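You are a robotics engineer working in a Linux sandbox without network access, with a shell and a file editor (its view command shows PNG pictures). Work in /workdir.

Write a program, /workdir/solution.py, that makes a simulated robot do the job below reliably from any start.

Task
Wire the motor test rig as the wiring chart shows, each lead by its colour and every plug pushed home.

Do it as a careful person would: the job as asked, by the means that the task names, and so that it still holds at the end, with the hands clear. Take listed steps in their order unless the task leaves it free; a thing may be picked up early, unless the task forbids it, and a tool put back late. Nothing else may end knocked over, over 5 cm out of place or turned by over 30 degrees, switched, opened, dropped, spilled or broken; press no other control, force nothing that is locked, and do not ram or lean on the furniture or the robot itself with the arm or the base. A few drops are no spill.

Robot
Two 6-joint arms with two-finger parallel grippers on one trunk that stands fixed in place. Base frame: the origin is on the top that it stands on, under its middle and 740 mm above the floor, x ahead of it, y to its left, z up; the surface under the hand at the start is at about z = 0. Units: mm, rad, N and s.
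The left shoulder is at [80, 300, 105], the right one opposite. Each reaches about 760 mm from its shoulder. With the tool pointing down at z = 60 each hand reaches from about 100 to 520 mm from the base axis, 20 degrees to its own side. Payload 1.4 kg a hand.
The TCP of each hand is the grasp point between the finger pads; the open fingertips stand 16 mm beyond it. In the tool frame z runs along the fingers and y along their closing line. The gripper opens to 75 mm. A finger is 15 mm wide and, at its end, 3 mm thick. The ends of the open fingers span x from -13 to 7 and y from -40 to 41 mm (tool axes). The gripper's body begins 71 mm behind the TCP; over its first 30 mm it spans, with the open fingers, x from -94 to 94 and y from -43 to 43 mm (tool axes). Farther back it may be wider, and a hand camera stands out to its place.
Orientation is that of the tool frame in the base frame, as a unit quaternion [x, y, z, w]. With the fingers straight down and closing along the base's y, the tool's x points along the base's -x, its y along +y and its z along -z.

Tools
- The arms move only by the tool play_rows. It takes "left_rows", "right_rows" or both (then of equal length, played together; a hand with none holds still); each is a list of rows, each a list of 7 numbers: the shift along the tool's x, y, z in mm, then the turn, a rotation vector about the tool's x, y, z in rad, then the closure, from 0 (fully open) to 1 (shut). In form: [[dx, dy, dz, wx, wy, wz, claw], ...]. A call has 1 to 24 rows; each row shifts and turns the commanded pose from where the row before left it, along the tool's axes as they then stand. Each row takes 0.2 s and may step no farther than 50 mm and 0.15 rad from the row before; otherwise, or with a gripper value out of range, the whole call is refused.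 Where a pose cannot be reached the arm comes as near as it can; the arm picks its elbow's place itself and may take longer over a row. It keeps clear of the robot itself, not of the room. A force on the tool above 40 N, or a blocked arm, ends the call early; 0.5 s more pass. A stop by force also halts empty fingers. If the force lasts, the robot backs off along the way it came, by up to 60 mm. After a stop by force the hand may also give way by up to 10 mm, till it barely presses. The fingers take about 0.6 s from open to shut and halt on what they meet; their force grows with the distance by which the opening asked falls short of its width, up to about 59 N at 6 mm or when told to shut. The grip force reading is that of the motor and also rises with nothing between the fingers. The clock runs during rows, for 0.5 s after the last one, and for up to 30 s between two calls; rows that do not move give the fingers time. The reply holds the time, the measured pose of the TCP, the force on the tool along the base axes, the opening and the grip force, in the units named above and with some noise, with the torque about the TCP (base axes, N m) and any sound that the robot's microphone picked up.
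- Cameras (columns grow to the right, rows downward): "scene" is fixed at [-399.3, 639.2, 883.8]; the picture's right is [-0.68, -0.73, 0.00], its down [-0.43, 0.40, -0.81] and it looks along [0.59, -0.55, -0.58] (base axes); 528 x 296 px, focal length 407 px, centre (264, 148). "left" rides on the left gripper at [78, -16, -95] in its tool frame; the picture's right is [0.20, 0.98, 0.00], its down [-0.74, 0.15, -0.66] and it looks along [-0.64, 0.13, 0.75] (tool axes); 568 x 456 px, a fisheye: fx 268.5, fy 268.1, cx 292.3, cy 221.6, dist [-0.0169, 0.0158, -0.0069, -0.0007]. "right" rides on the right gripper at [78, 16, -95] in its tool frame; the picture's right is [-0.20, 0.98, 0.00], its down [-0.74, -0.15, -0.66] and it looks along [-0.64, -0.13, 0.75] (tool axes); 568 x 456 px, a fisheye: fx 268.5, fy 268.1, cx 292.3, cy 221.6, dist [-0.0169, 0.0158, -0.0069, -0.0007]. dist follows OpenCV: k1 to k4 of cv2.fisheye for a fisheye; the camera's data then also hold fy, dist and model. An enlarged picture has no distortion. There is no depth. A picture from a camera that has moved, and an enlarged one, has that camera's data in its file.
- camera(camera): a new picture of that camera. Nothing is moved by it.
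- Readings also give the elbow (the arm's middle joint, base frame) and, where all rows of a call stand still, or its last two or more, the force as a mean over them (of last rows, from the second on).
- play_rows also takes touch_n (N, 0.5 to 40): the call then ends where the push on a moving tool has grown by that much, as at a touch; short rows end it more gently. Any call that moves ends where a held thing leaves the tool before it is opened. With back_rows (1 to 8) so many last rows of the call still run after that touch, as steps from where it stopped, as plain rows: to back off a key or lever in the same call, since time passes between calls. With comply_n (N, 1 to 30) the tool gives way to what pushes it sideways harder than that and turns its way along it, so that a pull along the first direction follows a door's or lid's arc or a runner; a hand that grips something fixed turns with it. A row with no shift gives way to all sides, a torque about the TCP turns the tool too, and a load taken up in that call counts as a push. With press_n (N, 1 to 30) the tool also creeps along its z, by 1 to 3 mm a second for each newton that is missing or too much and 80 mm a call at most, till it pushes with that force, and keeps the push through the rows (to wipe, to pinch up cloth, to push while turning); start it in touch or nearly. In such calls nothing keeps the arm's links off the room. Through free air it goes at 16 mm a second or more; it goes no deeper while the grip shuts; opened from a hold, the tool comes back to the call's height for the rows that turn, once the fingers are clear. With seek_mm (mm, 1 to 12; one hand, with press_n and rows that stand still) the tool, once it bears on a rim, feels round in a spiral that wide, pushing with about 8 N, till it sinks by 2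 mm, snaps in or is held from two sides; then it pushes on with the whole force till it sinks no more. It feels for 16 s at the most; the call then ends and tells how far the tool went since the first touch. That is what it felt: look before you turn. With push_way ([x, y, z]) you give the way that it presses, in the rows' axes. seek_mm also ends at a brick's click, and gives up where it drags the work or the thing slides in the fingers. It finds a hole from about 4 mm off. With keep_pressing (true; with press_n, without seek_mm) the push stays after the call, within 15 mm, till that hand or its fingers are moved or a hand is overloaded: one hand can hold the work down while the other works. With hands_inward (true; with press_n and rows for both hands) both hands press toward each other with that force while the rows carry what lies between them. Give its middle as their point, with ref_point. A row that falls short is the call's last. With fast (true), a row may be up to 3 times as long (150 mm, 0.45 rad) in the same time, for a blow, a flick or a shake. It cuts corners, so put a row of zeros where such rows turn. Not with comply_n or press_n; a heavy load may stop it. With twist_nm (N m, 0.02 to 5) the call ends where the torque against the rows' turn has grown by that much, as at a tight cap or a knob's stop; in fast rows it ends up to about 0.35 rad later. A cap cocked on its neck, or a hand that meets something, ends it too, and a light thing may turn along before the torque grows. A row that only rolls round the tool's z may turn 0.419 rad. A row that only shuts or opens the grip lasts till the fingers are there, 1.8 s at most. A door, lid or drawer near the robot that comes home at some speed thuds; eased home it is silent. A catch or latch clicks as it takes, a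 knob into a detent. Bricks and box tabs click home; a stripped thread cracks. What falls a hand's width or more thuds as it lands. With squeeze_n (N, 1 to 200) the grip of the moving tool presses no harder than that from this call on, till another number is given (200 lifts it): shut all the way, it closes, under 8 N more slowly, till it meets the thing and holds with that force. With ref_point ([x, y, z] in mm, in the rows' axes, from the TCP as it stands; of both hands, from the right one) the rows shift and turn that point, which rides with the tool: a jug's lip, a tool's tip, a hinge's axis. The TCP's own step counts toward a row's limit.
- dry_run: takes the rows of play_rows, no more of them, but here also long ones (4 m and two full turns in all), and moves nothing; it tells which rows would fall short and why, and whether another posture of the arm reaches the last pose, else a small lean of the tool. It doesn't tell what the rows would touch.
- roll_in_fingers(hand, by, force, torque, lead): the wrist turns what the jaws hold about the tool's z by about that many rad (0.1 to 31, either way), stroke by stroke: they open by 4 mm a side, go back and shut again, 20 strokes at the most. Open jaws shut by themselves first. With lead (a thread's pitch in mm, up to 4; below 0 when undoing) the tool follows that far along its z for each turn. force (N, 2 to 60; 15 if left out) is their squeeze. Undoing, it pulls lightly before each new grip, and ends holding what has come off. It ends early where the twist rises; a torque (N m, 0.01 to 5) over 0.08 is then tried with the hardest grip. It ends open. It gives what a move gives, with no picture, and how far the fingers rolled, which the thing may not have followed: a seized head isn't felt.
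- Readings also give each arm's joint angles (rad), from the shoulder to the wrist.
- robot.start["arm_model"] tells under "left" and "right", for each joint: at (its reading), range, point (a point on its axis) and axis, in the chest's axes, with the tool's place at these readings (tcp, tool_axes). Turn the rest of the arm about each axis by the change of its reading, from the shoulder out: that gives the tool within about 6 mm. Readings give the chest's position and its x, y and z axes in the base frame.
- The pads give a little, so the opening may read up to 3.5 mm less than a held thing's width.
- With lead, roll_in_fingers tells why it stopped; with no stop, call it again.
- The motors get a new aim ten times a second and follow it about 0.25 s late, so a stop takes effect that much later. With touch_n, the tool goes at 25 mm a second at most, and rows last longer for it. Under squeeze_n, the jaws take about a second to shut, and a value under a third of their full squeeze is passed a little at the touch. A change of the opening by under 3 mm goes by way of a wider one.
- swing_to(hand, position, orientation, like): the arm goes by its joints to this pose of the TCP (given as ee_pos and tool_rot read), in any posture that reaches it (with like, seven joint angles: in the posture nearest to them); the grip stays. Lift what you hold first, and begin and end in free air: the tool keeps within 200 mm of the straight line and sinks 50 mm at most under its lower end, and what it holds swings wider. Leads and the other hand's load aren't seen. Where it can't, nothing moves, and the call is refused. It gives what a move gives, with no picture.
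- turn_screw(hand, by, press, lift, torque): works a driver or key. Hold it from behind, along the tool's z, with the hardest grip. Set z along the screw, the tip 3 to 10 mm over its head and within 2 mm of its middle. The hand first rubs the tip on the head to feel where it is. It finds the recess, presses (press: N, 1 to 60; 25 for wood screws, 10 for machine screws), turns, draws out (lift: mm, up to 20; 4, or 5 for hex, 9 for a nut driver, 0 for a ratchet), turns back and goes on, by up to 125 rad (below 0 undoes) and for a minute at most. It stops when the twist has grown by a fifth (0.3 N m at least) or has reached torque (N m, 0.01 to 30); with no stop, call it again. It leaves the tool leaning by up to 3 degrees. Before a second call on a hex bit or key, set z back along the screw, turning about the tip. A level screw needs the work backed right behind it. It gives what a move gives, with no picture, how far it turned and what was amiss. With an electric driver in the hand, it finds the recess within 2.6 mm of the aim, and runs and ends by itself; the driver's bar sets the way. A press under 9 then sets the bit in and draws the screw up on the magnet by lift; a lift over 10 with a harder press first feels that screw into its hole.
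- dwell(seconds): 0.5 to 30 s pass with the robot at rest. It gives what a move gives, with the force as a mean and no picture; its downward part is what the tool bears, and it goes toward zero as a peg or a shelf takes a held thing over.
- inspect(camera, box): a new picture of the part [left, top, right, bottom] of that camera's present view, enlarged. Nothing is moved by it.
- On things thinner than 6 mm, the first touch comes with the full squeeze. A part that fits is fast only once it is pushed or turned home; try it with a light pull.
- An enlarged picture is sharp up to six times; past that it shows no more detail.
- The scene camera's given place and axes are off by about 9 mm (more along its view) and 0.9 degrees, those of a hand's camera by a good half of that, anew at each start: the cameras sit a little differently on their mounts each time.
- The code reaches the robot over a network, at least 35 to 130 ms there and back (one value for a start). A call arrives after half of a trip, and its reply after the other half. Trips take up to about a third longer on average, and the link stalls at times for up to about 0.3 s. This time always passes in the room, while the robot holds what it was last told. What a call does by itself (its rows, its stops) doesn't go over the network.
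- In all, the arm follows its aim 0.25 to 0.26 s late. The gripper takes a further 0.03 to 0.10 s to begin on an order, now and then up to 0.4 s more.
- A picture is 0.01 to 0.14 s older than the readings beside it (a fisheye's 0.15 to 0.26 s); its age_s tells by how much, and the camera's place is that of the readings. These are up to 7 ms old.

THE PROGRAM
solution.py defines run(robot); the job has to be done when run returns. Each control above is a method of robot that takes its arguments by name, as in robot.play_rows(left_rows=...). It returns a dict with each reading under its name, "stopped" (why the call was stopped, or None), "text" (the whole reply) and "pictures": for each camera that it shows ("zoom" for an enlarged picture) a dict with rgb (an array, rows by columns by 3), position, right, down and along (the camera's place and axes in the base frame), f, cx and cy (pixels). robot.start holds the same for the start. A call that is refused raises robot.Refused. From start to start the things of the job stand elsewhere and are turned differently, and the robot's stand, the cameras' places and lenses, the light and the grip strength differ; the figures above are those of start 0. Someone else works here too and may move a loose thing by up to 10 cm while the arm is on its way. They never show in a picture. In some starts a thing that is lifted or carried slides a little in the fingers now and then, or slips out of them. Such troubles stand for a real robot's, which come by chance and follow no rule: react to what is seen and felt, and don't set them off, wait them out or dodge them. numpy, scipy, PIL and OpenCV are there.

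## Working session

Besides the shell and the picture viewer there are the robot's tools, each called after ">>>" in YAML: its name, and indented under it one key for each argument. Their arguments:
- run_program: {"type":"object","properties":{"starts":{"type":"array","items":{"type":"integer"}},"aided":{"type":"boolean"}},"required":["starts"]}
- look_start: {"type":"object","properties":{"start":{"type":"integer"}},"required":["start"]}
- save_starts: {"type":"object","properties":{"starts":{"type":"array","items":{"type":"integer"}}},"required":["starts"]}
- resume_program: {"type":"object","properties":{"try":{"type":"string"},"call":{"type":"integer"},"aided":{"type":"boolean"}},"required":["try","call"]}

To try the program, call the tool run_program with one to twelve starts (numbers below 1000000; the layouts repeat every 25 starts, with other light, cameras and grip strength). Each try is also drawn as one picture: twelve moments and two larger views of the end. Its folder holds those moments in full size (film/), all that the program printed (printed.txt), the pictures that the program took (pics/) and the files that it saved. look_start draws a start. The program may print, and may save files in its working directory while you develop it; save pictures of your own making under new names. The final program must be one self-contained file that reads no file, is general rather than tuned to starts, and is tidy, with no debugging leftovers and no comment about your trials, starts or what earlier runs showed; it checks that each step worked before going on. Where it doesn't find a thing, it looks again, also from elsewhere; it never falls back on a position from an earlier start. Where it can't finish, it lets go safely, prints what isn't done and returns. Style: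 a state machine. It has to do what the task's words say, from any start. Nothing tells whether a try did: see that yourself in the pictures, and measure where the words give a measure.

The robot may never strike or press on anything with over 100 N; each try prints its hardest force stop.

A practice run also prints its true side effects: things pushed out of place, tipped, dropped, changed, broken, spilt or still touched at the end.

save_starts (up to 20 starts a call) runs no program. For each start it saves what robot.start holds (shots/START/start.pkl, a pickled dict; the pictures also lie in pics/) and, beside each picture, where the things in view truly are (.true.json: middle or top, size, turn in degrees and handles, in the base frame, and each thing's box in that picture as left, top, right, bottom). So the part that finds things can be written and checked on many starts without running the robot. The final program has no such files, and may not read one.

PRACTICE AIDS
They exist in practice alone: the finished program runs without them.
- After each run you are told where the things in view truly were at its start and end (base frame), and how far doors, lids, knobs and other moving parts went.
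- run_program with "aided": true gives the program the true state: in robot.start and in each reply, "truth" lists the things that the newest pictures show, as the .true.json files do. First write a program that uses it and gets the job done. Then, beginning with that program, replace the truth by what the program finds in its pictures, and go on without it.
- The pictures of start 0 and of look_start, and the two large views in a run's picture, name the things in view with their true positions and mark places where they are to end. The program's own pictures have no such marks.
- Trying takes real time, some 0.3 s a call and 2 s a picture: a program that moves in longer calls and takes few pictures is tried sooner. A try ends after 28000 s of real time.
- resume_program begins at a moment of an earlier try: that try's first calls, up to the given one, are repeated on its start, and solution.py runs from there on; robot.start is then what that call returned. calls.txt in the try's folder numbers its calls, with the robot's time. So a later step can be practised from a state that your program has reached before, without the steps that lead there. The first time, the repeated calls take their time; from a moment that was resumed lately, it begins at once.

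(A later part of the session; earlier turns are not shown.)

```bash
cd /workdir && cat -n src/g_job.py | sed -n 1,290p
```

```text
     1	
     2	
     3	# ---------------------------------------------------------------- the job
     4	
     5	FIRST_LOOKS = [((295, 135, 170), 0, 30), ((270, 200, 200), 0, 35), ((290, 40, 170), 0, 30), ((320, 220, 150), -10, 25)]
     6	FURTHER_LOOKS = [((320, 220, 140), -15, 22), ((340, 150, 105), -20, 25)]  # all in the base frame, for the left hand
     7	PARKED = ((230, 410, 190), 25, 15)
     8	OVERVIEW = [((-105, 0, 140), 10), ((-225, 95, 150), 14), ((-225, -95, 150), 14)]  # from the middle of a stretch
     9	STRETCHES = (-320, -120, -530)
    10	HALF_STRETCH = 190
    11	PECKS = [(0, 0), (0, 0), (0, 1.3), (0, -1.3), (1.3, 0), (-1.3, 0)]
    12	HOME_GAP = 0.8
    13	TRIES_PER_LEAD = 14
    14	MOST_STEPS = 600
    15	MOST_STEPS = 230  # dev
    16	
    17	
    18	def base_pose(arm, place):
    19	    (x, y, z), yaw, pitch = place
    20	    return hand_pose((x, arm.side * y, z), arm.side * yaw, pitch)
    21	
    22	
    23	class Job:
    24	    """The state machine.  Each state is a method that returns the next one."""
    25	
    26	    def __init__(self, robot):
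    27	        self.arms = [Arm(robot, hand) for hand in HANDS]
    28	        self.lost = list(self.arms)  # those that have yet to find the rig
    29	        self.arm = None  # the one at work; the other is parked
    30	        self.loose = {colour: [] for colour in WIRING}
    31	        self.seated, self.checked = set(), set()  # jacks with their plugs in, and those since seen to be home
    32	        self.scenes = []  # those taken since a lead was last touched
    33	        self.lines, self.crossed = {}, {}  # how the cables run, and how they cross
    34	        self.tries = collections.Counter()
    35	        self.stretches = list(STRETCHES)  # where to look next
    36	        self.plug = self.jack = self.way = self.others = self.held = self.roll = self.taken_at = self.gap = None
    37	        self.pecks = 0
    38	
    39	    def run(self):
    40	        state = self.survey
    41	        for _ in range(MOST_STEPS):
    42	            note(self, "STATE", state.__name__, self.plug and self.plug.colour, self.jack)  # dev
    43	            try:
    44	                state = state()
    45	            except Exception as trouble:
    46	                note(self, "EXC", __import__("traceback").format_exc())  # dev
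    47	                print(f"Trouble while in state {state.__name__}: {trouble!r}")
    48	                self.tries["trouble"] += 1
    49	                state = None if self.tries["trouble"] > 3 else self.put_back if self.held else self.look_again
    50	            if state is None:
    51	                break
    52	        self.finish()
    53	
    54	    # ------------------------------------------------------------ helpers
    55	
    56	    @property
    57	    def holding(self):
    58	        return self.arm.closure == 1 and (7 < self.arm.width < 15 if self.way.on_body else self.arm.width > 0.4)
    59	
    60	    @property
    61	    def all_loose(self):
    62	        return [plug for plugs in self.loose.values() for plug in plugs]
    63	
    64	    def open_jacks(self, colour):
    65	        return [jack for jack in WIRING[colour] if jack not in self.seated]
    66	
    67	    def look(self, point=None, size=70):
    68	        plugs = [seated_pose(jack)(part) for jack in self.seated for part in shape_of(LEAD_OF[jack]).parts[:2]]
    69	        if self.held:
    70	            plugs += [(self.arm.tool * self.held)(part) for part in self.plug.shape.parts]
    71	        return self.arm.look(point, size, plugs)
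    72	
    73	    def rise(self):
    74	        """Takes the empty hand straight up out of the cables."""
    75	        tool = self.arm.tool
    76	        if tool.p[2] < 95:
    77	            self.arm.move(tool.shifted((min(0, -40 - tool.p[0]), 0, 100 - tool.p[2])), step=SLOW, rest=0)
    78	
    79	    def employ(self, arm):
    80	        """Parks the hand at work if another one is to take over."""
    81	        if self.arm not in (None, arm):
    82	            self.rise()
    83	            self.arm.hover(hand_pose((-130, self.arm.tool.p[1], 160), 0, 15))
    84	            if not any(self.arm.steer(base_pose(self.arm, PARKED)) and self.arm.trailing() < 1.5 for _ in range(3)):
    85	                raise RuntimeError(f"the {self.arm.hand} hand cannot get clear")
    86	        if arm not in (None, self.arm):
    87	            arm.steer(base_pose(arm, FURTHER_LOOKS[0]))
    88	        self.arm = arm
    89	
    90	    def strain(self, arm, *ys):
    91	        """What speaks against this arm working at these places along the rig."""
    92	        beyond = max(-arm.side * (y + arm.model.state[1]) for y in ys)
    93	        return max(0, beyond) / 50 + (arm is not self.arm)
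    94	
    95	    def bring(self, *poses):
    96	        """Takes the held plug slowly through these poses.  Tells whether it got there."""
    97	        return self.arm.move(*(pose * self.held.inv() for pose in poses), step=SLOW) and self.holding
    98	
    99	    def ends(self, colour):
   100	        """A lead's ends from left to right, each as its jack and its loose plug, as far as they are known."""
   101	        jacks, plugs = self.open_jacks(colour), sorted(self.loose[colour], key=lambda plug: -plug.middle[1])
   102	        if len(plugs) == 1:
   103	            jacks = [min(jacks, key=lambda jack: abs(jack_point(jack)[1] - plugs[0].middle[1]))]
   104	        loose = dict(zip(jacks, plugs))
   105	        return [(jack, loose.get(jack)) for jack in WIRING[colour] if jack in loose or jack in self.seated]
   106	
   107	    def other_end(self, plug):
   108	        """The pose of the other plug of this lead, if it is known."""
   109	        poses = [other.pose if other else seated_pose(jack) for jack, other in self.ends(plug.colour) if other is not plug]
   110	        return poses[0] if poses else None
   111	
   112	    def jack_for(self, plug):
   113	        return next(jack for jack, other in self.ends(plug.colour) if other is plug)
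   114	
   115	    def note_leads(self, scene):
   116	        """Takes over what a new scene shows of the loose plugs, and of how the cables cross."""
   117	        for colour, known in self.loose.items():
   118	            wanted = len(self.open_jacks(colour))
   119	            hits = scene.plugs(colour, wanted) if wanted else []
   120	            note(self, "seen", colour, [(round(float(s), 2), p.p.round(), round(np.degrees(p.heading)), round(np.degrees(p.slope))) for s, p in hits]) if hits else 0  # dev
   121	            seen = [Plug(colour, pose, scene) for score, pose in hits if score > 0.45 and abs(pose.p[1] - scene.middle) < 270]
   122	            kept = [plug for plug in known if plug.scene in self.scenes or abs(plug.middle[1] - scene.middle) > HALF_STRETCH]
   123	            self.loose[colour] = []
   124	            for plug in sorted(seen[:wanted] + kept, key=lambda plug: (plug.scene not in self.scenes, abs(plug.middle[1] - plug.scene.middle))):
   125	                if len(self.loose[colour]) < wanted and all(np.linalg.norm(plug.middle - other.middle) > 11 + 9 * (
   126	                        plug.scene is not other.scene) for other in self.loose[colour]):
   127	                    self.loose[colour].append(plug)
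   128	        self.lines = {}
   129	        for colour in WIRING:
   130	            if len(ends := self.ends(colour)) == 2:
   131	                halves = [plug if plug else Plug(colour, seated_pose(jack), scene) for jack, plug in ends]
   132	                left, right = (np.vstack([half.pose.p, half.line]) for half in halves)
   133	                self.lines[colour] = np.vstack([left, right[::-1]]), all(half.scene in self.scenes for half in halves)
   134	        views = [view for scene in self.scenes for view in scene.views]
   135	        self.crossed = {pair: weave(views, pair, [self.lines[colour][0] for colour in pair]) for pair in FAR_APART
   136	                        if all(self.lines.get(colour, (None, False))[1] for colour in pair)}
   137	        [note(self, "crossed", k, [(*map(int, c.index.values()), c.top, c.sign) for c in v]) for k, v in self.crossed.items() if v]  # dev
   138	
   139	    def forget_scenes(self):
   140	        while self.scenes:
   141	            self.scenes.pop().fade()
   142	
   143	    def tangle(self, plug=None, goal=None):
   144	        """How often leads that must come apart stay wound round each other, after this plug has gone to goal."""
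   145	        total = 0
   146	        for pair, crossed in self.crossed.items():
   147	            sums = windings(crossed, pair)
   148	            if plug and plug.colour in pair:
   149	                own = pair.index(plug.colour)
   150	                way = np.array([goal, plug.pose.p] if self.jack_for(plug) == WIRING[plug.colour][0] else [plug.pose.p, goal])
   151	                sums[own] += sum(sign for *_, sign in crossings(way, self.lines[pair[1 - own]][0]))
   152	            total += min(map(abs, sums))
   153	        return total
   154	
   155	    def unwinds(self, plug):
   156	        """Whether this end of a lead lies on top of a lead that it winds round."""
   157	        nearest = min if self.jack_for(plug) == WIRING[plug.colour][0] else max
   158	        return any(nearest(crossed, key=lambda crossing: crossing.index[plug.colour]).top == plug.colour
   159	                   for pair, crossed in self.crossed.items() if plug.colour in pair and all(windings(crossed, pair)))
   160	
   161	    def move_cost(self, plug, goal):
   162	        """What speaks against taking a plug to this pose, for its own lead and for those it may wind round."""
   163	        cost, end = 12 * self.tangle(plug, goal.p), self.other_end(plug)
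   164	        if end:
   165	            cost += max(0, np.linalg.norm(goal.p - end.p) - 0.68 * CABLE_LENGTH[plug.colour]) / 10
   166	            apart = (goal.p[1] - end.p[1]) * np.sign(plug.pose.p[1] - end.p[1])
   167	            cost += np.clip((100 - apart) / 14, 0, 8) * (len(self.open_jacks(plug.colour)) == 2)
   168	        return cost + np.linalg.norm(goal.p - plug.pose.p) / (120 if len(self.open_jacks(plug.colour)) == 2 else 400)
   169	
   170	    def drawback(self, jack, plug):
   171	        """How much plugging this one in now would hinder the rest."""
   172	        goal, end = seated_pose(jack), self.other_end(plug)
   173	        rest = np.array([other.middle for other in self.all_loose if other is not plug]).reshape(-1, 3)
   174	        cost = self.move_cost(plug, goal) + 1.5 * self.tries[jack] + 6 * sum(blocks(jack, point) for point in rest)
   175	        cable = cable_between(goal, end or plug.pose, CABLE_LENGTH[plug.colour])[:-6]
   176	        return cost + 2.5 * np.exp(-(np.linalg.norm(rest[:, None, :2] - cable, axis=2).min(1) / 22) ** 2).sum()
   177	
   178	    def free_spots(self, plug):
   179	        """Costs and poses of places to lay a plug down, the best first."""
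   180	        jack, spots = self.jack_for(plug), []
   181	        others = surroundings(plug, plug.scene, self.seated)
   182	        others = others[cKDTree(plug.line[:30]).query(others)[0] > 8]
   183	        taken = cKDTree(np.vstack([others] + [other.middle for other in self.all_loose if other is not plug])[:, :2])
   184	        waiting = [other for other in JACKS if other not in self.seated and other != jack]
   185	        for x in (-55, -80, -105, -130):
   186	            for y in np.arange(-730, 45, 10.0):
   187	                spot = lying(x, y, 0, plug.shape)
   188	                gap = taken.query(spot(np.outer((8, -6, -20, -32), X))[:, :2])[0].min()
   189	                cost = self.move_cost(plug, spot) + 8 * np.exp(-(gap / 14) ** 2) + abs(y - jack_point(jack)[1]) / 80
   190	                cost += sum(2.5 * np.exp(-((y - jack_point(other)[1]) / 28) ** 2) + 8 * blocks(other, spot(-12 * X)) for other in waiting)
   191	                spots.append((cost + 10 * (abs(y - plug.scene.middle) > 270), spot))
   192	        return sorted(spots, key=lambda spot: spot[0])
   193	
   194	    def press(self, home, shape, forces):
   195	        """Pushes the held plug harder by steps, till it has clicked or will not go in, and eases off."""
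   196	        arm, jack = self.arm, jack_point(self.jack)
   197	        arm.clicked = False
   198	        for force in forces:
   199	            short = max(0, home.p[0] - arm.tool.p[0])
   200	            note(self, "push", force, "short", round(short, 1), home.minus(arm.tool) * (1, 1, 1, 57, 57, 57), arm.reading("contact_force"), arm.clicked)  # dev
   201	            if not arm.clicked and (force >= 10 and short > shape.pin - 2 or force >= 19 and short > 5):
   202	                break
   203	            shift, last = min(0, 2 - short) * X, arm.clicked
   204	            if not arm.bear(home.shifted(shift), force * X, jack + shift + shape.pin * X) or last or arm.clicked and force >= 16:
   205	                break
   206	        note(self, "pushed", home.minus(arm.tool) * (1, 1, 1, 57, 57, 57), arm.reading("contact_force"), arm.clicked)  # dev
   207	        arm.bear(home.shifted(min(0, arm.tool.p[0] - home.p[0]) * X), 1.0 * X, jack)
   208	
   209	    def gap_at(self, jack):
   210	        """Looks at a jack from above.  Tells how far its plug stands out, or None if there is none."""
   211	        colour = LEAD_OF[jack]
   212	        for offset in ((-30, 0, 80), (-45, 25, 85), (-45, -25, 85)):
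   213	            self.arm.hover(hand_pose(jack_point(jack) + offset, 0, 6))
   214	            view = self.look(jack_point(jack) - 15 * X, 75)[-1]
   215	            x, y, z = np.mgrid[-13:2.5:0.15, -1:1.1:0.5, 0:1].reshape(3, -1)
   216	            nudge, score = sharpest(view, view.camera, colour, seated_pose(jack), np.c_[x, y, z, z, z, z], 0.008 * np.abs(x))
   217	            note(self, "seated", jack, nudge[:2], round(score, 2), view.fitting)  # dev
   218	            if score > 0.5 and view.fitting >= MIN_EDGE_POINTS:
   219	                return -nudge[0]
   220	        return None
   221	
   222	    def visit(self, jack):
   223	        """Has the nearer hand see how far the plug stands out of a jack."""
   224	        self.employ(min(self.arms, key=lambda arm: self.strain(arm, jack_point(jack)[1])))
   225	        self.rise()
   226	        self.arm.open_to(OPENING)
   227	        return self.gap_at(jack)
   228	
   229	    # ------------------------------------------------------------ states
   230	
   231	    def survey(self):
   232	        """A hand finds the rig and learns its own errors."""
   233	        self.employ(None)
   234	        arm = self.arm = self.lost[-1]
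   235	        self.tries[arm.hand] += 1
   236	        if self.tries[arm.hand] > 6:
   237	            print(f"The {arm.hand} hand cannot find the rig.")
   238	            return None
   239	        arm.model = HandModel(arm.model.chain, arm.model.nominal_seat)
   240	        arm.open_to(FULL_OPENING)
   241	        arm.steer(base_pose(arm, FIRST_LOOKS[(self.tries[arm.hand] - 1) % len(FIRST_LOOKS)]))
   242	        views = arm.look(afresh=True)
   243	        if views[0].fitting < 80:
   244	            return self.survey
   245	        for place in FURTHER_LOOKS + [((245, y - 15 * self.tries[arm.hand], 85), 0, 12) for y in (200, 170)]:
   246	            arm.steer(base_pose(arm, place))
   247	            views += self.look()
   248	        if arm.table is not None and arm.find_fingertips(views[-2:]):
   249	            self.lost.remove(arm)
   250	        note(self, arm.hand, [v.fitting for v in views], arm.model.state[:3], arm.model.state[12:15])  # dev
   251	        return self.survey if self.lost else self.overview
   252	
   253	    def overview(self):
   254	        """Looks at a stretch of the table from three places."""
   255	        middle, shift = self.stretches[0], (self.tries["search"] % 3) * np.array([-18, 0, -12])
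   256	        places = [hand_pose(shift + p + middle * Y, 0, pitch) for p, pitch in OVERVIEW]
   257	        self.employ(min(self.arms, key=lambda arm: self.strain(arm, middle)))
   258	        self.rise()
   259	        self.arm.open_to(0)
   260	        views = []
   261	        for place in places:
   262	            self.arm.hover(place)
   263	            views += self.look()
   264	        note(self, "over", middle, [view.fitting for view in views])  # dev
   265	        if max(view.fitting for view in views) < MIN_EDGE_POINTS:
   266	            self.lost.append(self.arm)
   267	            return self.survey
   268	        scene = Scene(views, (-345, middle - 300, 2), (3, middle + 300, 95))
   269	        self.scenes.append(scene)
   270	        self.note_leads(scene)
   271	        del self.stretches[0]
   272	        return self.overview if self.stretches else self.choose
   273	
   274	    def choose(self):
   275	        """Picks the next plug, where it is to go, and the hand."""
   276	        options = [(self.drawback(jack, plug) + 2 * (plug.scene not in self.scenes) + abs(plug.middle[1] - self.arm.tool.p[1]) / 250, jack, plug)
   277	                   for colour in WIRING for jack, plug in self.ends(colour) if plug and self.tries[colour] < TRIES_PER_LEAD]
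   278	        if self.tangle():
   279	            options += [(self.free_spots(plug)[0][0], None, plug) for plug in self.all_loose if self.tries[plug.colour] < 3
   280	                        and self.unwinds(plug)]
   281	        note(self, "options", [(j and j[:1] + j[-2:], p.colour[:3], p.pose.p[:2].round(), round(float(c), 1)) for c, j, p in sorted(options, key=lambda o: o[0])[:6]])  # dev
   282	        best = None
   283	        for cost, jack, plug in sorted(options, key=lambda option: option[0]):
   284	            if best and cost >= best[0]:
   285	                break
   286	            blockers = [other for other in self.all_loose if jack and other is not plug and blocks(jack, other.middle)]
   287	            if blockers and self.tries[blockers[0].colour] < TRIES_PER_LEAD:
   288	                jack, plug = None, blockers[0]
   289	            strains = {arm: self.strain(arm, plug.middle[1], jack_point(jack)[1] if jack else plug.middle[1]) for arm in self.arms}
   290	            for arm, strain in sorted(strains.items(), key=lambda item: item[1]):
```

```bash
cd /workdir && cat -n src/g_job.py | sed -n 290,540p
```

```text
   290	            for arm, strain in sorted(strains.items(), key=lambda item: item[1]):
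   291	                if (not best or cost + strain < best[0]) and (way := way_to_grasp(arm, plug, jack, self.seated, plug.scene)):
   292	                    total = cost + min(way.cost, 8 + 0.2 * way.cost) + strain
   293	                    note(self, "  way", plug.colour, jack, arm.hand, round(way.cost, 1), way.on_body, way.to_plug_in, round(total, 1))  # dev
   294	                    if not best or total < best[0]:
   295	                        best = total, arm, jack, plug, way
   296	        if not best:
   297	            return self.search if len(self.seated) < len(JACKS) else self.inspect
   298	        _, arm, self.jack, self.plug, self.way = best
   299	        if self.plug.scene not in self.scenes or abs(self.plug.middle[1] - self.plug.scene.middle) > HALF_STRETCH:
   300	            self.look_next_at(self.plug.middle[1])
   301	            return self.overview
   302	        self.employ(arm)
   303	        self.tries.update([self.plug.colour, self.jack_for(self.plug)])
   304	        return self.approach
   305	
   306	    def look_next_at(self, y):
   307	        """Sets the stretch that takes in the most loose plugs around this place."""
   308	        near = [y] + [plug.middle[1] for plug in self.all_loose if abs(plug.middle[1] - y) < 250]
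   309	        self.stretches = [np.clip(np.clip((min(near) + max(near)) / 2, y - 120, y + 120), -620, -60)]
   310	
   311	    def search(self):
   312	        """Looks into the open jacks and over the whole table again, each time from other places."""
   313	        self.tries["search"] += 1
   314	        if self.tries["search"] > 5:
   315	            return self.inspect
   316	        for jack in JACKS:
   317	            if jack not in self.seated and self.tries[jack] and self.visit(jack) is not None:
   318	                self.seated.add(jack)
   319	        self.forget_scenes()
   320	        self.stretches = [y + 45 * (self.tries["search"] % 3 - 1) for y in STRETCHES]
   321	        return self.overview
   322	
   323	    def approach(self):
   324	        """Looks at the plug from close by and settles the grasp."""
   325	        arm, plug = self.arm, self.plug
   326	        self.rise()
   327	        arm.open_to(0)
   328	        tool = self.way.tool
   329	        yaw = np.clip(np.degrees(np.arctan2(-tool.R[0, 1], tool.R[1, 1])), -60, 60)
   330	        arm.hover(hand_pose((*tool.p[:2], 95), yaw, 8))
   331	        steep = self.look()[0]
   332	        arm.hover(hand_pose((min(tool.p[0], -40), tool.p[1], max(82, tool.p[2] + 30)), yaw, 33))
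   333	        view = self.look(plug.pose(-22 * X), 100)[-1]
   334	        pose, share = settle(plug.scene.views + [steep, view], plug.colour, plug.pose)
   335	        there = likeness([steep, view], plug.colour, pose(-plug.shape.body / 2 * X)[None], pose.R.T[:1])[0]
   336	        note(self, "hover", pose.p, round(np.degrees(pose.heading)), round(np.degrees(pose.slope)), round(share, 2), round(there, 2), steep.fitting, view.fitting, (plug.pose.inv() * pose).p)  # dev
   337	        if there < 0.3:
   338	            return self.look_again
   339	        near = Scene(plug.scene.views + [steep, view], np.r_[plug.middle[:2] - 85, 2], np.r_[np.minimum(plug.middle[:2] + 85, (3, 200)), 95])
   340	        close = Plug(plug.colour, pose, near)
   341	        self.way = way_to_grasp(arm, close, self.jack, self.seated, near)
   342	        if not self.way:
   343	            return self.look_again
   344	        note(self, "way", round(self.way.cost, 1), self.way.on_body, self.way.to_plug_in, (pose.inv() * self.way.tool)(FINGERTIP * (1, 0, 1)))  # dev
   345	        plug.pose, self.others = pose, surroundings(close, near, self.seated)
   346	        return self.grasp
   347	
   348	    def grasp(self):
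   349	        """Comes down with shut fingers, parts what hangs in the way, and takes the plug."""
   350	        arm, plug, tool = self.arm, self.plug, self.way.tool
   351	        over, step = tool.shifted((plug.shape.half + 8) * Z), way_past(tool, self.others)
   352	        note(self, "past", step, "out", way_out(plug, tool, self.others))  # dev
   353	        if not arm.correct(tool.shifted(step + max(30, 70 - tool.p[2]) * Z), over.shifted(step), over):
   354	            return self.let_go
   355	        arm.open_to(OPENING)
   356	        arm.correct(over, over)
   357	        arm.correct(tool.shifted(2 * Z), step=5)
   358	        view = self.look(plug.pose(-15 * X), 60)[-1]
   359	        flat = plug.pose.p[2] == plug.shape.half or abs(plug.pose.slope) < 0.01
   360	        seen, share, count = fit_plug([(view, view.camera)], plug.colour, plug.pose, [3, 3, 0.3 if flat else 1, 0.01, 0.02, 0.15])
   361	        note(self, "low", (plug.pose.inv() * seen).p, round(share, 2), count, view.fitting, "err", (seen * plug.pose.inv() * tool).minus(arm.tool)[:3])  # dev
   362	        if share > 0.5 and count > 20 and self.way.on_body:
   363	            tool, plug.pose = seen * plug.pose.inv() * tool, seen
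   364	        for _ in range(3):
   365	            arm.correct(tool, step=5)
   366	            if (np.abs(tool.minus(arm.tool)[:3]) < (1.5, 2, 1.5)).all():
   367	                break
   368	        arm.grip(0)
   369	        note(self, "shut err", tool.minus(arm.tool)[:3], arm.width)  # dev
   370	        if not self.holding:
   371	            return self.let_go
   372	        self.held = arm.tool.inv() * plug.pose
   373	        self.held = between_fingers(self.held) if self.way.on_body else self.held
   374	        self.taken_at, self.pecks = arm.tool * self.held, 0
   375	        return self.lift
   376	
   377	    def lift(self):
   378	        """Draws the plug out from under what lies over it, and raises it above the cables."""
   379	        here, arm = self.taken_at, self.arm
   380	        back = here.shifted(2 * Z - way_out(self.plug, arm.tool, self.others) * turn(here.heading * Z) @ X)
   381	        if clearance(back * self.held.inv(), self.seated) < 2:
   382	            back = here
   383	        high = back.shifted((min(0, -45 - back.p[0]), 0, max(15, 72 - back.p[2])))
   384	        if not self.bring(back, high):
   385	            return self.put_back
   386	        self.roll = way_in(arm, self.held, self.jack, self.seated) if self.way.to_plug_in else None
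   387	        return self.set_down if self.roll is None else self.carry
   388	
   389	    def carry(self):
   390	        staged = staged_pose(self.jack, self.roll)
   391	        return self.check_grip if self.bring(staged.shifted(14 * Z), staged) else self.put_back
   392	
   393	    def check_grip(self):
   394	        """Sees how the plug sits in the fingers."""
   395	        view = self.look((self.arm.tool * self.held)(-20 * X), 60)[-1]
   396	        nudge, score = sharpest(view, self.arm.model.seat(), self.plug.colour, self.held, *slips(self.held))
   397	        note(self, "in hand", nudge * (1, 1, 1, 57, 57, 57), round(score, 2), self.arm.width)  # dev
   398	        if score > 0.62:
   399	            self.held = self.held * Pose().nudged(nudge)
   400	        elif self.pecks > 1:
   401	            return self.set_down
   402	        self.roll = way_in(self.arm, self.held, self.jack, self.seated)
   403	        return self.set_down if self.roll is None else self.line_up
   404	
   405	    def line_up(self):
   406	        """Brings the pin before the hole, by sight."""
   407	        arm, pin = self.arm, self.plug.shape.pin
   408	        ready = seated_pose(self.jack, self.roll).shifted((-pin - 4, *PECKS[self.pecks]))
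   409	        if not self.bring(ready.shifted((-14, 0, 14)), ready.shifted(-4 * X)):
   410	            return self.put_back
   411	        miss = np.inf
   412	        for _ in range(5):
   413	            if miss > 2:
   414	                self.look(jack_point(self.jack), 110)
   415	            miss = np.linalg.norm((ready(pin * X) - (arm.tool * self.held)(pin * X))[1:])
   416	            note(self, "miss", ready(pin * X) - (arm.tool * self.held)(pin * X), (ready * self.held.inv()).minus(arm.tool)[3:] * 57)  # dev
   417	            if miss < 0.8:
   418	                break
   419	            arm.correct(ready * self.held.inv())
   420	        return self.push if self.holding else self.let_go
   421	
   422	    def push(self):
   423	        """Feeds the pin in and pushes harder by steps till the plug clicks."""
   424	        arm, pin = self.arm, self.plug.shape.pin
   425	        home = seated_pose(self.jack, self.roll).shifted((0, *PECKS[self.pecks])) * self.held.inv()
   426	        arm.correct(home.shifted((3 - pin) * X), step=4)
   427	        self.press(home, self.plug.shape, (2, 4, 7, 10, 13, 16, 19, 22, 26))
   428	        out = seated_pose(self.jack, self.roll).shifted(-(pin + 12) * X)
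   429	        if arm.clicked:
   430	            return self.release
   431	        self.pecks += 1
   432	        if not self.bring(out, staged_pose(self.jack, self.roll)):
   433	            return self.let_go
   434	        return self.check_grip if self.pecks < len(PECKS) else self.set_down
   435	
   436	    def release(self):
   437	        """Lets go of the seated plug."""
   438	        self.arm.grip(OPENING)
   439	        self.held = None
   440	        self.loose[self.plug.colour] = [plug for plug in self.loose[self.plug.colour] if plug is not self.plug]
   441	        self.seated.add(self.jack)
   442	        self.arm.move(self.arm.tool * Pose(-30 * Z), step=SLOW, rest=0)
   443	        if self.gap_at(self.jack) is None:
   444	            self.seated.remove(self.jack)
   445	        return self.look_again
   446	
   447	    def push_again(self):
   448	        """Takes hold of a plug that stands out of its jack and pushes it home."""
   449	        arm, shape = self.arm, shape_of(LEAD_OF[self.jack])
   450	        self.tries[self.jack, "again"] += 1
   451	        self.held = grip_at(Pose(jack_point(self.jack) + (6 - shape.body) * X), 33, 0).inv() * seated_pose(self.jack)
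   452	        self.roll = way_in(arm, self.held, self.jack, self.seated) or 0
   453	        home, self.held = seated_pose(self.jack, self.roll) * self.held.inv(), None
   454	        tool = home.shifted(-self.gap * X)
   455	        arm.open_to(OPENING)
   456	        arm.move(tool.shifted(35 * Z - 10 * X))
   457	        self.look()
   458	        if arm.correct(tool.shifted(14 * Z), tool, step=6) and arm.correct(tool) and arm.grip(0) and 7 < arm.width < 15:
   459	            self.press(home, shape, (7, 12, 16))
   460	        arm.grip(OPENING)
   461	        arm.move(arm.tool * Pose(-30 * Z), step=SLOW, rest=0)
   462	        return self.inspect
   463	
   464	    def set_down(self):
   465	        """Lays the plug on a free spot, straight and near its jack, to be taken anew."""
   466	        arm, here = self.arm, self.arm.tool * self.held
   467	        for cost, spot in self.free_spots(self.plug)[:60]:
   468	            for share in (0, 0.4, 0.7, 1):
   469	                goal = Pose(spot.p, turn(share * here.heading * Z) @ (np.eye(3) if self.way.on_body else turn(-here.heading * Z) @ here.R))
   470	                tool = goal * self.held.inv()
   471	                tool = tool.shifted((1.5 - tool(FINGERTIP)[2]) * Z) if not self.way.on_body or tool(FINGERTIP)[2] < 1.5 else tool
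   472	                if tool(CAMERA_HOUSING)[:, 2].min() > 5 and clearance(tool, self.seated) > 3 and arm.reaches(tool, tool.shifted(60 * Z)):
   473	                    goal = tool * self.held
   474	                    note(self, "spot", round(cost, 1), goal.p, share)  # dev
   475	                    if not self.bring(goal.shifted(65 * Z), goal.shifted(14 * Z)):
   476	                        return self.put_back
   477	                    self.look()
   478	                    arm.correct(tool, step=5)
   479	                    self.plug.pose = goal
   480	                    return self.let_go
   481	        return self.put_back
   482	
   483	    def put_back(self):
   484	        """Takes the plug, if it is still held, back to where it lay."""
   485	        if self.holding:
   486	            here = self.arm.tool * self.held
   487	            self.bring(Pose((*self.taken_at.p[:2], max(here.p[2], self.taken_at.p[2] + 2)), self.taken_at.R), self.taken_at.shifted(2 * Z))
   488	        return self.let_go
   489	
   490	    def let_go(self):
   491	        self.arm.grip(OPENING)
   492	        self.held = None
   493	        return self.look_again
   494	
   495	    def look_again(self):
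   496	        """Whatever was touched may have moved the rest."""
   497	        self.forget_scenes()
   498	        self.checked = set()
   499	        places = [plug.middle[1] for plug in self.all_loose]
   500	        if not places:
   501	            return self.search if len(self.seated) < len(JACKS) else self.inspect
   502	        self.look_next_at(min(places, key=lambda y: abs(y - self.arm.tool.p[1])))
   503	        return self.overview
   504	
   505	    def inspect(self):
   506	        """Looks at every plug once more."""
   507	        for jack in sorted(self.seated - self.checked, key=lambda jack: -self.arm.side * jack_point(jack)[1]):
   508	            self.jack, self.gap = jack, self.visit(jack)
   509	            if self.gap is None:
   510	                self.seated.remove(jack)
   511	                return self.search
   512	            if self.gap <= HOME_GAP:
   513	                self.checked.add(jack)
   514	            elif self.tries[jack, "again"] < 3:
   515	                return self.push_again
   516	        return None
   517	
   518	    def finish(self):
   519	        """Leaves the hands empty and clear, and tells what is not done."""
   520	        if self.held:
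   521	            self.put_back()
   522	            self.let_go()
   523	        self.employ(None)
   524	        for jack, colour in LEAD_OF.items():
   525	            if jack not in self.seated:
   526	                print(f"Not done: the {colour} lead is not in {jack}.")
   527	            elif jack not in self.checked:
   528	                print(f"Not done: the {colour} plug in {jack} was not seen to be home.")
   529	
   530	
   531	def run(robot):
   532	    Job(robot).run()
```

```bash
cd /workdir && cat src/c_plug.py src/d_model.py
```

```text
# ---------------------------------------------------------------- the plugs

TINTS = {  # (log R/G, log B/G) of each lead, less that of the table
    "red": (0.85, 0.17), "orange": (0.37, -0.45), "yellow": (-0.03, -0.8),
    "green": (-0.75, -0.25), "blue": (-0.6, 0.83), "black": (-0.17, 0.28),
}


class Shape:
    """A kind of plug.  Its frame sits in the body's front face, x along the pin, z up."""

    def __init__(self, section, body, pin, boot):
        self.body, self.pin, self.boot = body, pin, boot
        self.half = np.max(section)
        corners = np.c_[np.zeros(len(section)), section[np.argsort(np.arctan2(*section.T))]]
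        self.rim = np.vstack([np.linspace(a, b, int(np.linalg.norm(b - a) / 0.6), False) for a, b in zip(corners, np.roll(corners, 1, 0))])
        circle = np.array([(np.cos(a), np.sin(a)) for a in np.arange(12) * np.pi / 6])
        self.parts = [np.array([(x, y, z) for x, ring in rings for y, z in ring]) for rings in (
            [(0, section), (-body, section)],
            [(-body, 4.0 * circle), (-body - boot, 3.0 * circle)],
            [(-body - boot, 2.2 * circle), (-body - boot - 30, 6 * circle)])]


def section(half, flat):
    return np.array([(a * y, b * z) for y, z in ((half, flat), (flat, half)) for a in (-1, 1) for b in (-1, 1)])


BANANA = Shape(section(5.5, 2.28), body=25.8, pin=14.0, boot=10.0)
BLADE = Shape(section(6.0, 5.2), body=24.7, pin=7.0, boot=10.0)


def shape_of(colour):
    return BLADE if colour == "orange" else BANANA


def tint_of(rgb):
    """Log R/G, log B/G and log brightness."""
    level = np.log(rgb + 8)
    return np.stack([level[..., 0] - level[..., 1], level[..., 2] - level[..., 1], level.mean(-1)], -1)


def table_tint(view):
    """The tint of the bare table in front of the rig, or None if too little of it shows."""
    xs, ys = np.meshgrid(np.arange(-260, -15, 6.0), view.camera.p[1] + np.arange(-150, 150, 6.0))
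    points = view.camera.inv()(np.c_[xs.ravel(), ys.ravel(), np.zeros(xs.size)])
    tints = tint_of(sample(view.image, view.pixel(points))[view.shows(points)])
    tints = tints[(tints[:, 0] > 0) & (tints[:, 0] < 0.45) & (tints[:, 1] < -0.05) & (tints[:, 1] > -0.6)]
    return np.median(tints, 0) if len(tints) > 60 else None


def find_colours(view, table):
    """Marks in a picture where each lead's colour shows.  table is the tint of the bare table."""
    tint = tint_of(view.image) - table
    hue, level = tint[..., :2], tint[..., 2]
    names = [name for name in TINTS if name != "black"]
    share = hue @ unit([TINTS[name] for name in names]).T.astype(np.float32)
    vivid = (view.image / np.exp([table[0], 0, table[1]]).astype(np.float32)).std(2)
    inner = vivid > 0.5 * cv2.dilate(vivid, np.ones((5, 5)))
    masks = {name: (share.argmax(-1) == k) & (share[..., k] > (0.5 if name == "blue" else 0.4) * np.hypot(*TINTS[name]))
             for k, name in enumerate(names)}
    for name in ("orange", "yellow"):
        masks[name] &= inner
    masks["orange"] = cv2.morphologyEx(masks["orange"].astype(np.uint8), cv2.MORPH_OPEN, np.ones((2, 2)), anchor=(0, 0)) > 0
    grey, window = view.image.mean(2), np.ones((5, 5))
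    darkest, lightest = cv2.erode(grey, window), cv2.dilate(grey, window)
    fringe = cv2.dilate((masks["blue"] | masks["green"]).astype(np.uint8), window) > 0
    fringe |= (grey > 0.5 * (darkest + lightest) + 3) & (level > -0.55)
    thin = (cv2.morphologyEx(level, cv2.MORPH_BLACKHAT, np.ones((7, 7))) > 0.35) & (cv2.dilate(sum(masks.values()).astype(np.uint8), np.ones((9, 9))) == 0)
    masks["black"] = ((np.linalg.norm(hue - TINTS["black"], axis=-1) < 0.22) | thin) & (level < -0.25) & ~fringe
    view.masks = {name: cv2.GaussianBlur(mask.astype(np.float32), (0, 0), 0.6) * view.clear for name, mask in masks.items()}
    view.covered = np.minimum(1, sum(view.masks.values()) + 1 - view.clear)


def lying(x, y, heading, shape):
    return Pose([x, y, shape.half], turn(heading * Z))


def outline(shape, eye):
    """Points on the plug's outline as seen from eye (plug frame): place, outward normal, tangent."""
    axes = np.linalg.svd(-(eye + shape.body / 2 * X)[None])[2]

    def flat(points):
        seen = (points - eye) @ axes.T
        return (seen[:, 1:] / np.abs(seen[:, :1]) * 100).astype(np.float32)

    hulls = [part[cv2.convexHull(flat(part), returnPoints=False)[:, 0]] for part in shape.parts]
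    rims, rows = [flat(hull) for hull in hulls], []
    for k, hull in enumerate(hulls[:2]):
        for a, b in zip(hull, np.roll(hull, -1, 0)):
            tangent = unit(b - a)
            normal = unit(np.cross(tangent, a - eye))
            normal *= np.sign(normal @ (a - hull.mean(0)))
            count = int(np.linalg.norm(np.cross(b - a, unit(a - eye))) / 0.9)
            for t in (np.arange(count) + 1) / (count + 1):
                point = a + t * (b - a)
                beside = flat((point + 0.8 * normal)[None])[0].tolist()
                if all(cv2.pointPolygonTest(rim, beside, False) < 0 for j, rim in enumerate(rims) if j != k):
                    rows.append((point, normal, tangent))
    return np.array(rows).transpose(1, 0, 2)


def match_outline(view, colour, in_camera, reach):
    """Looks up to reach mm to either side of each outline point for the end of the plug's colour."""
    points, normals, tangents = outline(shape_of(colour), in_camera.inv().p)
    pixels, normal, scale = view.across(in_camera(points), normals @ in_camera.R.T, tangents @ in_camera.R.T)
    offsets = (reach * scale + 2)[:, None] * np.linspace(-1, 1, 61)
    lines = pixels[:, None] + offsets[..., None] * normal[:, None]
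    level, clear = sample(view.masks[colour], lines), sample(view.hidden(colour), lines) < 0.2
    falls = (level[:, :-1] >= 0.5) & (level[:, 1:] < 0.5) & clear[:, :-1] & clear[:, 1:]
    row, best = np.arange(len(points)), np.where(falls, np.abs(offsets[:, 1:]), np.inf).argmin(1)
    between = (level[row, best] - 0.5) / np.maximum(level[row, best] - level[row, best + 1], 1e-6)
    found = pixels + (offsets[row, best] + between * (offsets[:, 1] - offsets[:, 0]))[:, None] * normal
    good = falls.any(1)
    return points[good], found[good], normal[good], scale[good], int(clear[:, 30].sum())


def fit_plug(sights, colour, guess, sigma, reaches=(4, 2.5, 1.5, 1.0)):
    """Fits a plug to pictures, each with its camera's pose.  sigma tells how far (plug axes) it may be from the guess.

    Gives the pose, the share of the outline in view that fits, and the number of points that do.
    """
    nudge, prior = np.zeros(6), np.diag(1 / np.square(sigma))

    def placed(d=0):
        return guess * Pose().nudged(nudge + d)

    for reach in reaches:
        matches = [match_outline(view, colour, camera.inv() * placed(), reach) for view, camera in sights]

        def misses(d):
            return np.concatenate([((view.pixel((camera.inv() * placed(d))(points)) - found) * normal).sum(1) / scale
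                                   for (view, camera), (points, found, normal, scale, _) in zip(sights, matches)])

        miss, J = jacobian(misses, POSE_STEPS)
        doubt = np.hypot(0.25, 0.5 / np.concatenate([match[3] for match in matches]))
        step = np.zeros(6)
        for slack in np.geomspace(reach, reach / 4, 6):
            weights = 1 / (1 + (miss + J @ step) ** 2 / (doubt ** 2 + slack ** 2)) ** 2 / (1.5 * doubt) ** 2
            step = np.linalg.solve(J.T @ (weights[:, None] * J) + prior, -J.T @ (weights * miss) - prior @ nudge)
        nudge = nudge + step
    fitting = int((np.abs(miss + J @ step) < 2 * doubt).sum())
    return placed(), fitting / max(1, sum(match[4] for match in matches)), fitting


def sharpest(view, camera, colour, guess, nudges, costs=0):
    """Which nudge (plug axes) lays the rims of a plug's body best on edges of the picture, and how well, from 0 to 1."""
    shape, shade, scores = shape_of(colour), np.log(view.image + 10), 0
    in_camera, turns = camera.inv() * guess, Rotation.from_rotvec(nudges[:, 3:]).as_matrix()
    up = shape.rim @ unit(in_camera.inv().p * (0, 1, 1))
    aside = np.sqrt(np.maximum(0, (shape.rim ** 2).sum(1) - up ** 2))
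    for x, chosen in ((0, up > 3.5), (-shape.body, up > 3.5), (-shape.body, (up < -2.5) & (aside > 2.8))):
        rim = shape.rim[chosen]
        on, beyond = (view.pixel(in_camera((points + x * X) @ turns.transpose(0, 2, 1) + nudges[:, None, :3])) for points in (rim, 1.1 * rim))
        step = unit(beyond - on) * 0.3 * view.focal[0] / np.linalg.norm(in_camera(x * X))
        contrast = np.tanh(np.linalg.norm(sample(shade, on + step) - sample(shade, on - step), axis=2) / 0.3)
        if x:
            contrast *= np.maximum(*(sample(view.masks[colour], on + k * step) for k in (-3, 3)))
        shown = sample(view.clear, on + step) * sample(view.clear, on - step)
        scores = scores + (shown * contrast).sum(1) / (shown.sum(1) + 1) / 3
    best = np.argmax(scores - costs)
    return nudges[best], scores[best]


def likeness(views, colour, middles, axes):
    """How much the pictures look like a plug whose body has each of these middles and axes, from 0 to 1."""
    shape = shape_of(colour)
    end, side = shape.body / 2, shape.half
    groups = [[(a, b) for a in np.linspace(3 - end, end - 3, 5) for b in (1.8 - side, 0, side - 1.8)],
              [(a, b) for a in np.linspace(3 - end, end - 3, 4) for b in (-side - 3, side + 3)],
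              [(a, b) for a in (0, 3) for b in (-3.5, -1.5, 1.5, 3.5)],
              [(-end - a, 0) for a in (6, 9, 12, 15)],
              [(-end - a, b) for a in (12, 16) for b in (-5.5, 5.5)]]
    offsets, ends = np.concatenate(groups), np.cumsum([len(group) for group in groups])
    total, weight = 0, 0.1
    for view in views:
        sight = unit(middles - view.camera.p)
        sideways = np.cross(axes, sight)
        overhang = side * np.abs((sight * axes).sum(1)) / np.maximum(np.linalg.norm(sideways, axis=1), 0.3)
        along = np.tile(offsets[:, 0], (len(middles), 1))
        along[:, ends[1]:ends[2]] += end + 2.5 + overhang[:, None]
        points = middles[:, None] + along[..., None] * axes[:, None] + offsets[:, 1, None] * unit(sideways)[:, None]
        index = view.index(points)
        own = view.masks[colour][index]
        shown = 1 - view.covered[index] + own
        body, _, _, boot, _ = (part.mean(1) for part in np.split(np.minimum(1, own + 1 - shown), ends[:-1], axis=1))
        _, flank, front, _, waist = (part.mean(1) for part in np.split(own, ends[:-1], axis=1))
        seen = shown[:, :ends[0]].mean(1) ** 2 * ~backdrop(view, middles, colour)
        total, weight = total + seen * body * (1 - flank) * (1 - front) * (0.4 + 0.6 * boot) * (1 - 0.6 * waist), weight + seen
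    return total / weight


def backdrop(view, points, colour):
    """Whether the rig, where it shows behind these points, has this colour itself."""
    eye = view.camera.p
    behind = eye + (points - eye) * (-eye[0] / np.maximum(points[:, :1] - eye[0], 1e-3))
    alike = np.full(len(points), colour == "black")
    for first, last, _, paint in BOXES:
        alike |= (paint == colour) & (first - 40 < -behind[:, 1]) & (-behind[:, 1] < last + 40)
    return alike & (behind[:, 2] > -3)


def settle(views, colour, guess):
    """A plug's pose from pictures and the share of its outline that fits.  One that nearly lies flat is taken to."""
    shape, sights = shape_of(colour), [(view, view.camera) for view in views]
    plug, share, _ = fit_plug(sights, colour, guess, [3, 3, 3, 0.01, 0.15, 0.2], (3.5, 2, 1.2))
    if plug(-shape.body / 2 * X)[2] < shape.half + 2 and abs(plug.slope) < 0.14:
        plug, share, _ = fit_plug(sights, colour, lying(*plug.p[:2], plug.heading, shape), [2, 2, 0.1, 0.01, 0.01, 0.1], (2, 1.2))
    return plug, share


class Scene:
    """Where the leads are in space: the cells that no picture shows bare and two show in a lead's colour."""

    CELL, BARE = 2.5, 64
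    AXES = np.array([turn(heading * Z) @ turn(-slope * Y) @ X for heading in np.arange(36) * np.pi / 18
                     for slope in np.radians([0, -14, 14, -30, 30, -50, 50])])

    def __init__(self, views, low, high):
        self.views, self.clouds, self.middle = views, {}, (low[1] + high[1]) / 2
        pictures = []
        for view in views:
            code = sum(cv2.dilate((view.masks[name] > 0.4).astype(np.uint8), np.ones((3, 3))) << k for k, name in enumerate(TINTS))
            pictures.append((np.where(code, code, self.BARE) * view.clear).astype(np.uint8))
        layers = []
        for z in np.arange(low[2], high[2], self.CELL):
            cells = np.mgrid[low[0]:high[0]:self.CELL, low[1]:high[1]:self.CELL, z:z + 1].reshape(3, -1).T
            for view, picture in zip(views, pictures):
                cells = cells[picture[view.index(cells)] != self.BARE]
            layers.append(cells)
        cells = np.vstack(layers)
        codes = np.array([picture[view.index(cells)] for view, picture in zip(views, pictures)])
        for k, colour in enumerate(TINTS):
            votes = (codes >> k & 1).astype(bool)
            cloud, votes = cells[votes.sum(0) > 1], votes[:, votes.sum(0) > 1]
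            merit, needed = (40.0 * votes.sum(0) - cloud[:, 2] + 100).astype(np.float32), np.zeros(len(cloud), bool)
            for view, vote in zip(views, votes):  # a cell counts if it is the likeliest cause of some pixel
                best, index = np.zeros(view.clear.shape, np.float32), view.index(cloud)
                np.maximum.at(best, index, merit * vote)
                vote &= ~backdrop(view, cloud, colour)
                needed |= vote & (merit > cv2.dilate(best, np.ones((3, 3)))[index] - 11)
            self.clouds[colour] = cloud[needed & (votes.sum(0) > 1) & (cloud[:, 0] < -6) & (cloud[:, 1] < TRAY_EDGE)]

    def taken(self, points):
        """How surely some lead is at each of these points: no picture may show it bare."""
        return np.min([view.covered[view.index(points)] for view in self.views], 0)

    def fade(self):
        """Lets go of the pictures, but for where they show leads."""
        for view in self.views:
            view.image = view.masks = None

    def plugs(self, colour, wanted):
        """Scores and poses of what looks like a loose plug of this colour, the best first."""
        shape, cloud, girth = shape_of(colour), self.clouds[colour], 0
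        for view in self.views:
            inside = cv2.distanceTransform((view.masks[colour] > 0.5).astype(np.uint8), cv2.DIST_L2, 3)
            width = inside[view.index(cloud)] * np.linalg.norm(cloud - view.camera.p, axis=1) / view.focal[0]
            girth = np.maximum(girth, width * ~backdrop(view, cloud, colour))
        middles = cloud[(girth > 4) & (girth < 11) & ((cloud[:, 0] < -45) | (cloud[:, 2] < 30))]
        if not len(middles):
            return []
        stout, middles = cKDTree(cloud[girth > 3]), middles[::len(middles) // 350 + 1]
        middles, axes = np.repeat(middles, len(self.AXES), 0), np.tile(self.AXES, (len(middles), 1))
        for reach in (-7, 7):
            within = stout.query(middles + reach * axes, distance_upper_bound=2.5)[0] < np.inf
            middles, axes = middles[within], axes[within]
        parts = np.array_split(np.arange(len(middles)), len(middles) // 2000 + 1)
        scores = np.concatenate([likeness(self.views, colour, middles[part], axes[part]) for part in parts])
        scores, found = scores * (1 - 0.15 * np.abs(axes[:, 2])), []
        while len(found) <= wanted and scores.max(initial=0) > 0.35 and sum(score > 0.75 for score, _ in found) < wanted:
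            best = scores.argmax()
            plug, share = settle(self.views, colour, pointing(middles[best] + shape.body / 2 * axes[best], axes[best]))
            middle = plug(-shape.body / 2 * X)
            if all(np.linalg.norm(middle - other(-shape.body / 2 * X)) > 9 for _, other in found):
                found.append((max(scores[best], *likeness(self.views, colour, middle[None], plug.R.T[:1])) * (0.5 + 0.5 * share), plug))
            scores[np.linalg.norm(middles - middles[best], axis=1) < 6] = 0
            scores[(np.abs(plug.inv()(middles) + shape.body / 2 * X) < (shape.body, shape.half + 3, 14)).all(1)] = 0
        return sorted(found, key=lambda hit: -hit[0])

    def trace(self, colour, plug, length):
        """Follows the cable from a plug for up to so many mm, in points 5 mm apart."""
        shape, cloud = shape_of(colour), self.clouds[colour]
        line, direction = [plug(-(shape.body + shape.boot) * X)], -plug.R[:, 0]
        while 5 * len(line) < length:
            offsets = (cloud - line[-1]) * (1, 1, 0.7)
            distance = np.linalg.norm(offsets, axis=1)
            ahead = offsets @ direction / np.maximum(distance, 1e-6)
            for reach, cone in ((13, 0.6), (26, 0.75), (48, 0.8)):
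                near = (distance > 5) & (distance < reach) & (ahead > cone)
                if near.sum() > 2:
                    break
            else:
                break
            pull = np.exp((ahead[near] - 1) / 0.15) @ unit(cloud[near] - line[-1])
            direction = unit(0.25 * direction + unit(pull))
            line.append(line[-1] + 5 * direction)
        return np.array(line)


# ---------------------------------------------------------------- where a hand truly is

MIN_EDGE_POINTS = 25


class HandModel:
    """Kalman filter over the rig's place, the joints' offsets and sag, the camera's seat, and a local rest."""

    RIG, OFFSETS, SAG, SEAT, LOCAL = slice(0, 3), slice(3, 9), slice(9, 12), slice(12, 18), slice(18, 24)
    LOCAL_SPREAD = np.diag(np.array([1.2] * 3 + [0.005] * 3) ** 2)
    PLAY = np.diag(np.array([0.4] * 3 + [0.0015] * 3) ** 2)
    RIG_SPREAD = np.array([100, 100, 0.2])
    STEPS = [0.05, 0.05, 1e-4] + [1e-4] * 9 + POSE_STEPS * 2

    def __init__(self, chain, nominal_seat):
        self.chain, self.nominal_seat = chain, nominal_seat
        self.state = np.zeros(24)
        self.state[self.SAG] = np.radians([-0.7, -1.4, -0.3])
        sigma = np.r_[self.RIG_SPREAD, [0.05] * 6, [0.009] * 3, [4.0] * 3, [0.011] * 3, np.zeros(6)]
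        self.spread = np.diag(sigma ** 2)
        self.spread[self.LOCAL, self.LOCAL] = self.LOCAL_SPREAD
        self.last_look = None

    def tool(self, read, q, d=0):
        """The tool in the rig frame, from its pose and joint angles as read."""
        state = self.state + d
        nominal, J = self.chain.forward(q)
        bent = q + state[self.OFFSETS]
        bent[1:4] += state[self.SAG] * J[2, 1:4] / 400
        rig = Pose([state[0], state[1], 0], turn(state[2] * Z))
        return (rig.inv() * self.chain.forward(bent)[0] * nominal.inv() * read).nudged(state[self.LOCAL])

    def seat(self, d=0):
        """The camera in the tool frame."""
        return self.nominal_seat.nudged((self.state + d)[self.SEAT])

    def reading_for(self, goal, q=None, margin=0.0):
        """The pose and joint angles that will be read with the tool at goal, and by how much the arm falls short."""
        read = Pose([self.state[0], self.state[1], 0], turn(self.state[2] * Z)) * goal
        for _ in range(2):
            q, _ = self.chain.inverse(read, q, margin)
            read = read * self.tool(read, q).inv() * goal
        return (read, *self.chain.inverse(read, q, margin))

    def travel(self, read):
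        """Forgets the local rest as the hand gets away from where it last looked."""
        if self.last_look is not None:
            way = read.minus(self.last_look)
            way = np.linalg.norm(way[:3]) + 200 * np.linalg.norm(way[3:])
            keep = np.exp(-way / 400)
            self.state[self.LOCAL] *= keep
            self.spread[self.LOCAL] *= keep
            self.spread[:, self.LOCAL] *= keep
            self.spread[self.LOCAL, self.LOCAL] += (1 - keep ** 2) * self.LOCAL_SPREAD + min(1, 0.2 + way / 5) * self.PLAY
        self.last_look = read

    def learn(self, misses, weight, rounds=3):
        """Takes in a measurement: misses(d) is what the state, changed by d, leaves unexplained."""
        change, prior = np.zeros(len(self.state)), np.linalg.inv(self.spread)
        for _ in range(rounds):
            miss, J = jacobian(lambda d: misses(change + d), self.STEPS)
            spread = np.linalg.inv(prior + J.T @ weight @ J)
            change = change - spread @ (J.T @ weight @ miss + prior @ change)
        self.state, self.spread = self.state + change, (spread + spread.T) / 2

    def place_rig(self, place):
        """Starts afresh from a rough place of the rig in the base frame."""
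        self.state[self.RIG] = place
        self.spread[self.RIG], self.spread[:, self.RIG] = 0, 0
        self.spread[self.RIG, self.RIG] = np.diag(self.RIG_SPREAD ** 2)

    def follow(self, views, q, afresh=False):
        """Learns from the jacks in pictures from one place and tells how many of their edge points fit."""
        view = views[0]
        read = view.as_read * self.nominal_seat.inv()
        self.travel(read)

        def camera(d=0):
            return self.tool(read, q, d) * self.seat(d)

        if afresh:
            guess = search_rig(view)
            if guess is None:
                return 0
            heading = (view.as_read * guess.inv()).heading
            self.place_rig([*(view.as_read.p - turn(heading * Z) @ guess.p)[:2], heading])
            spread, reaches = np.diag(np.array([6] * 3 + [0.03] * 3) ** 2), (4, 2, 1.2)
        else:
            guess = camera()
            J = jacobian(lambda d: camera(d).minus(guess), self.STEPS)[1]
            spread = 4 * J @ self.spread @ J.T
            vague = np.sqrt(np.trace(spread[:3, :3]) + 200 ** 2 * np.trace(spread[3:, 3:]))
            reaches = np.geomspace(np.clip(0.7 * vague, 3, 12), 1.2, 4)
        nudge, weight, fitting = fit_rig(views, guess, spread, reaches)
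        if fitting >= MIN_EDGE_POINTS:
            seen, pull = guess.nudged(nudge), np.linalg.solve(spread, nudge)
            beyond = np.linalg.solve(weight + 1e-6 * np.linalg.inv(spread), pull)
            self.learn(lambda d: camera(d).minus(seen) - beyond, weight)
        return fitting
```

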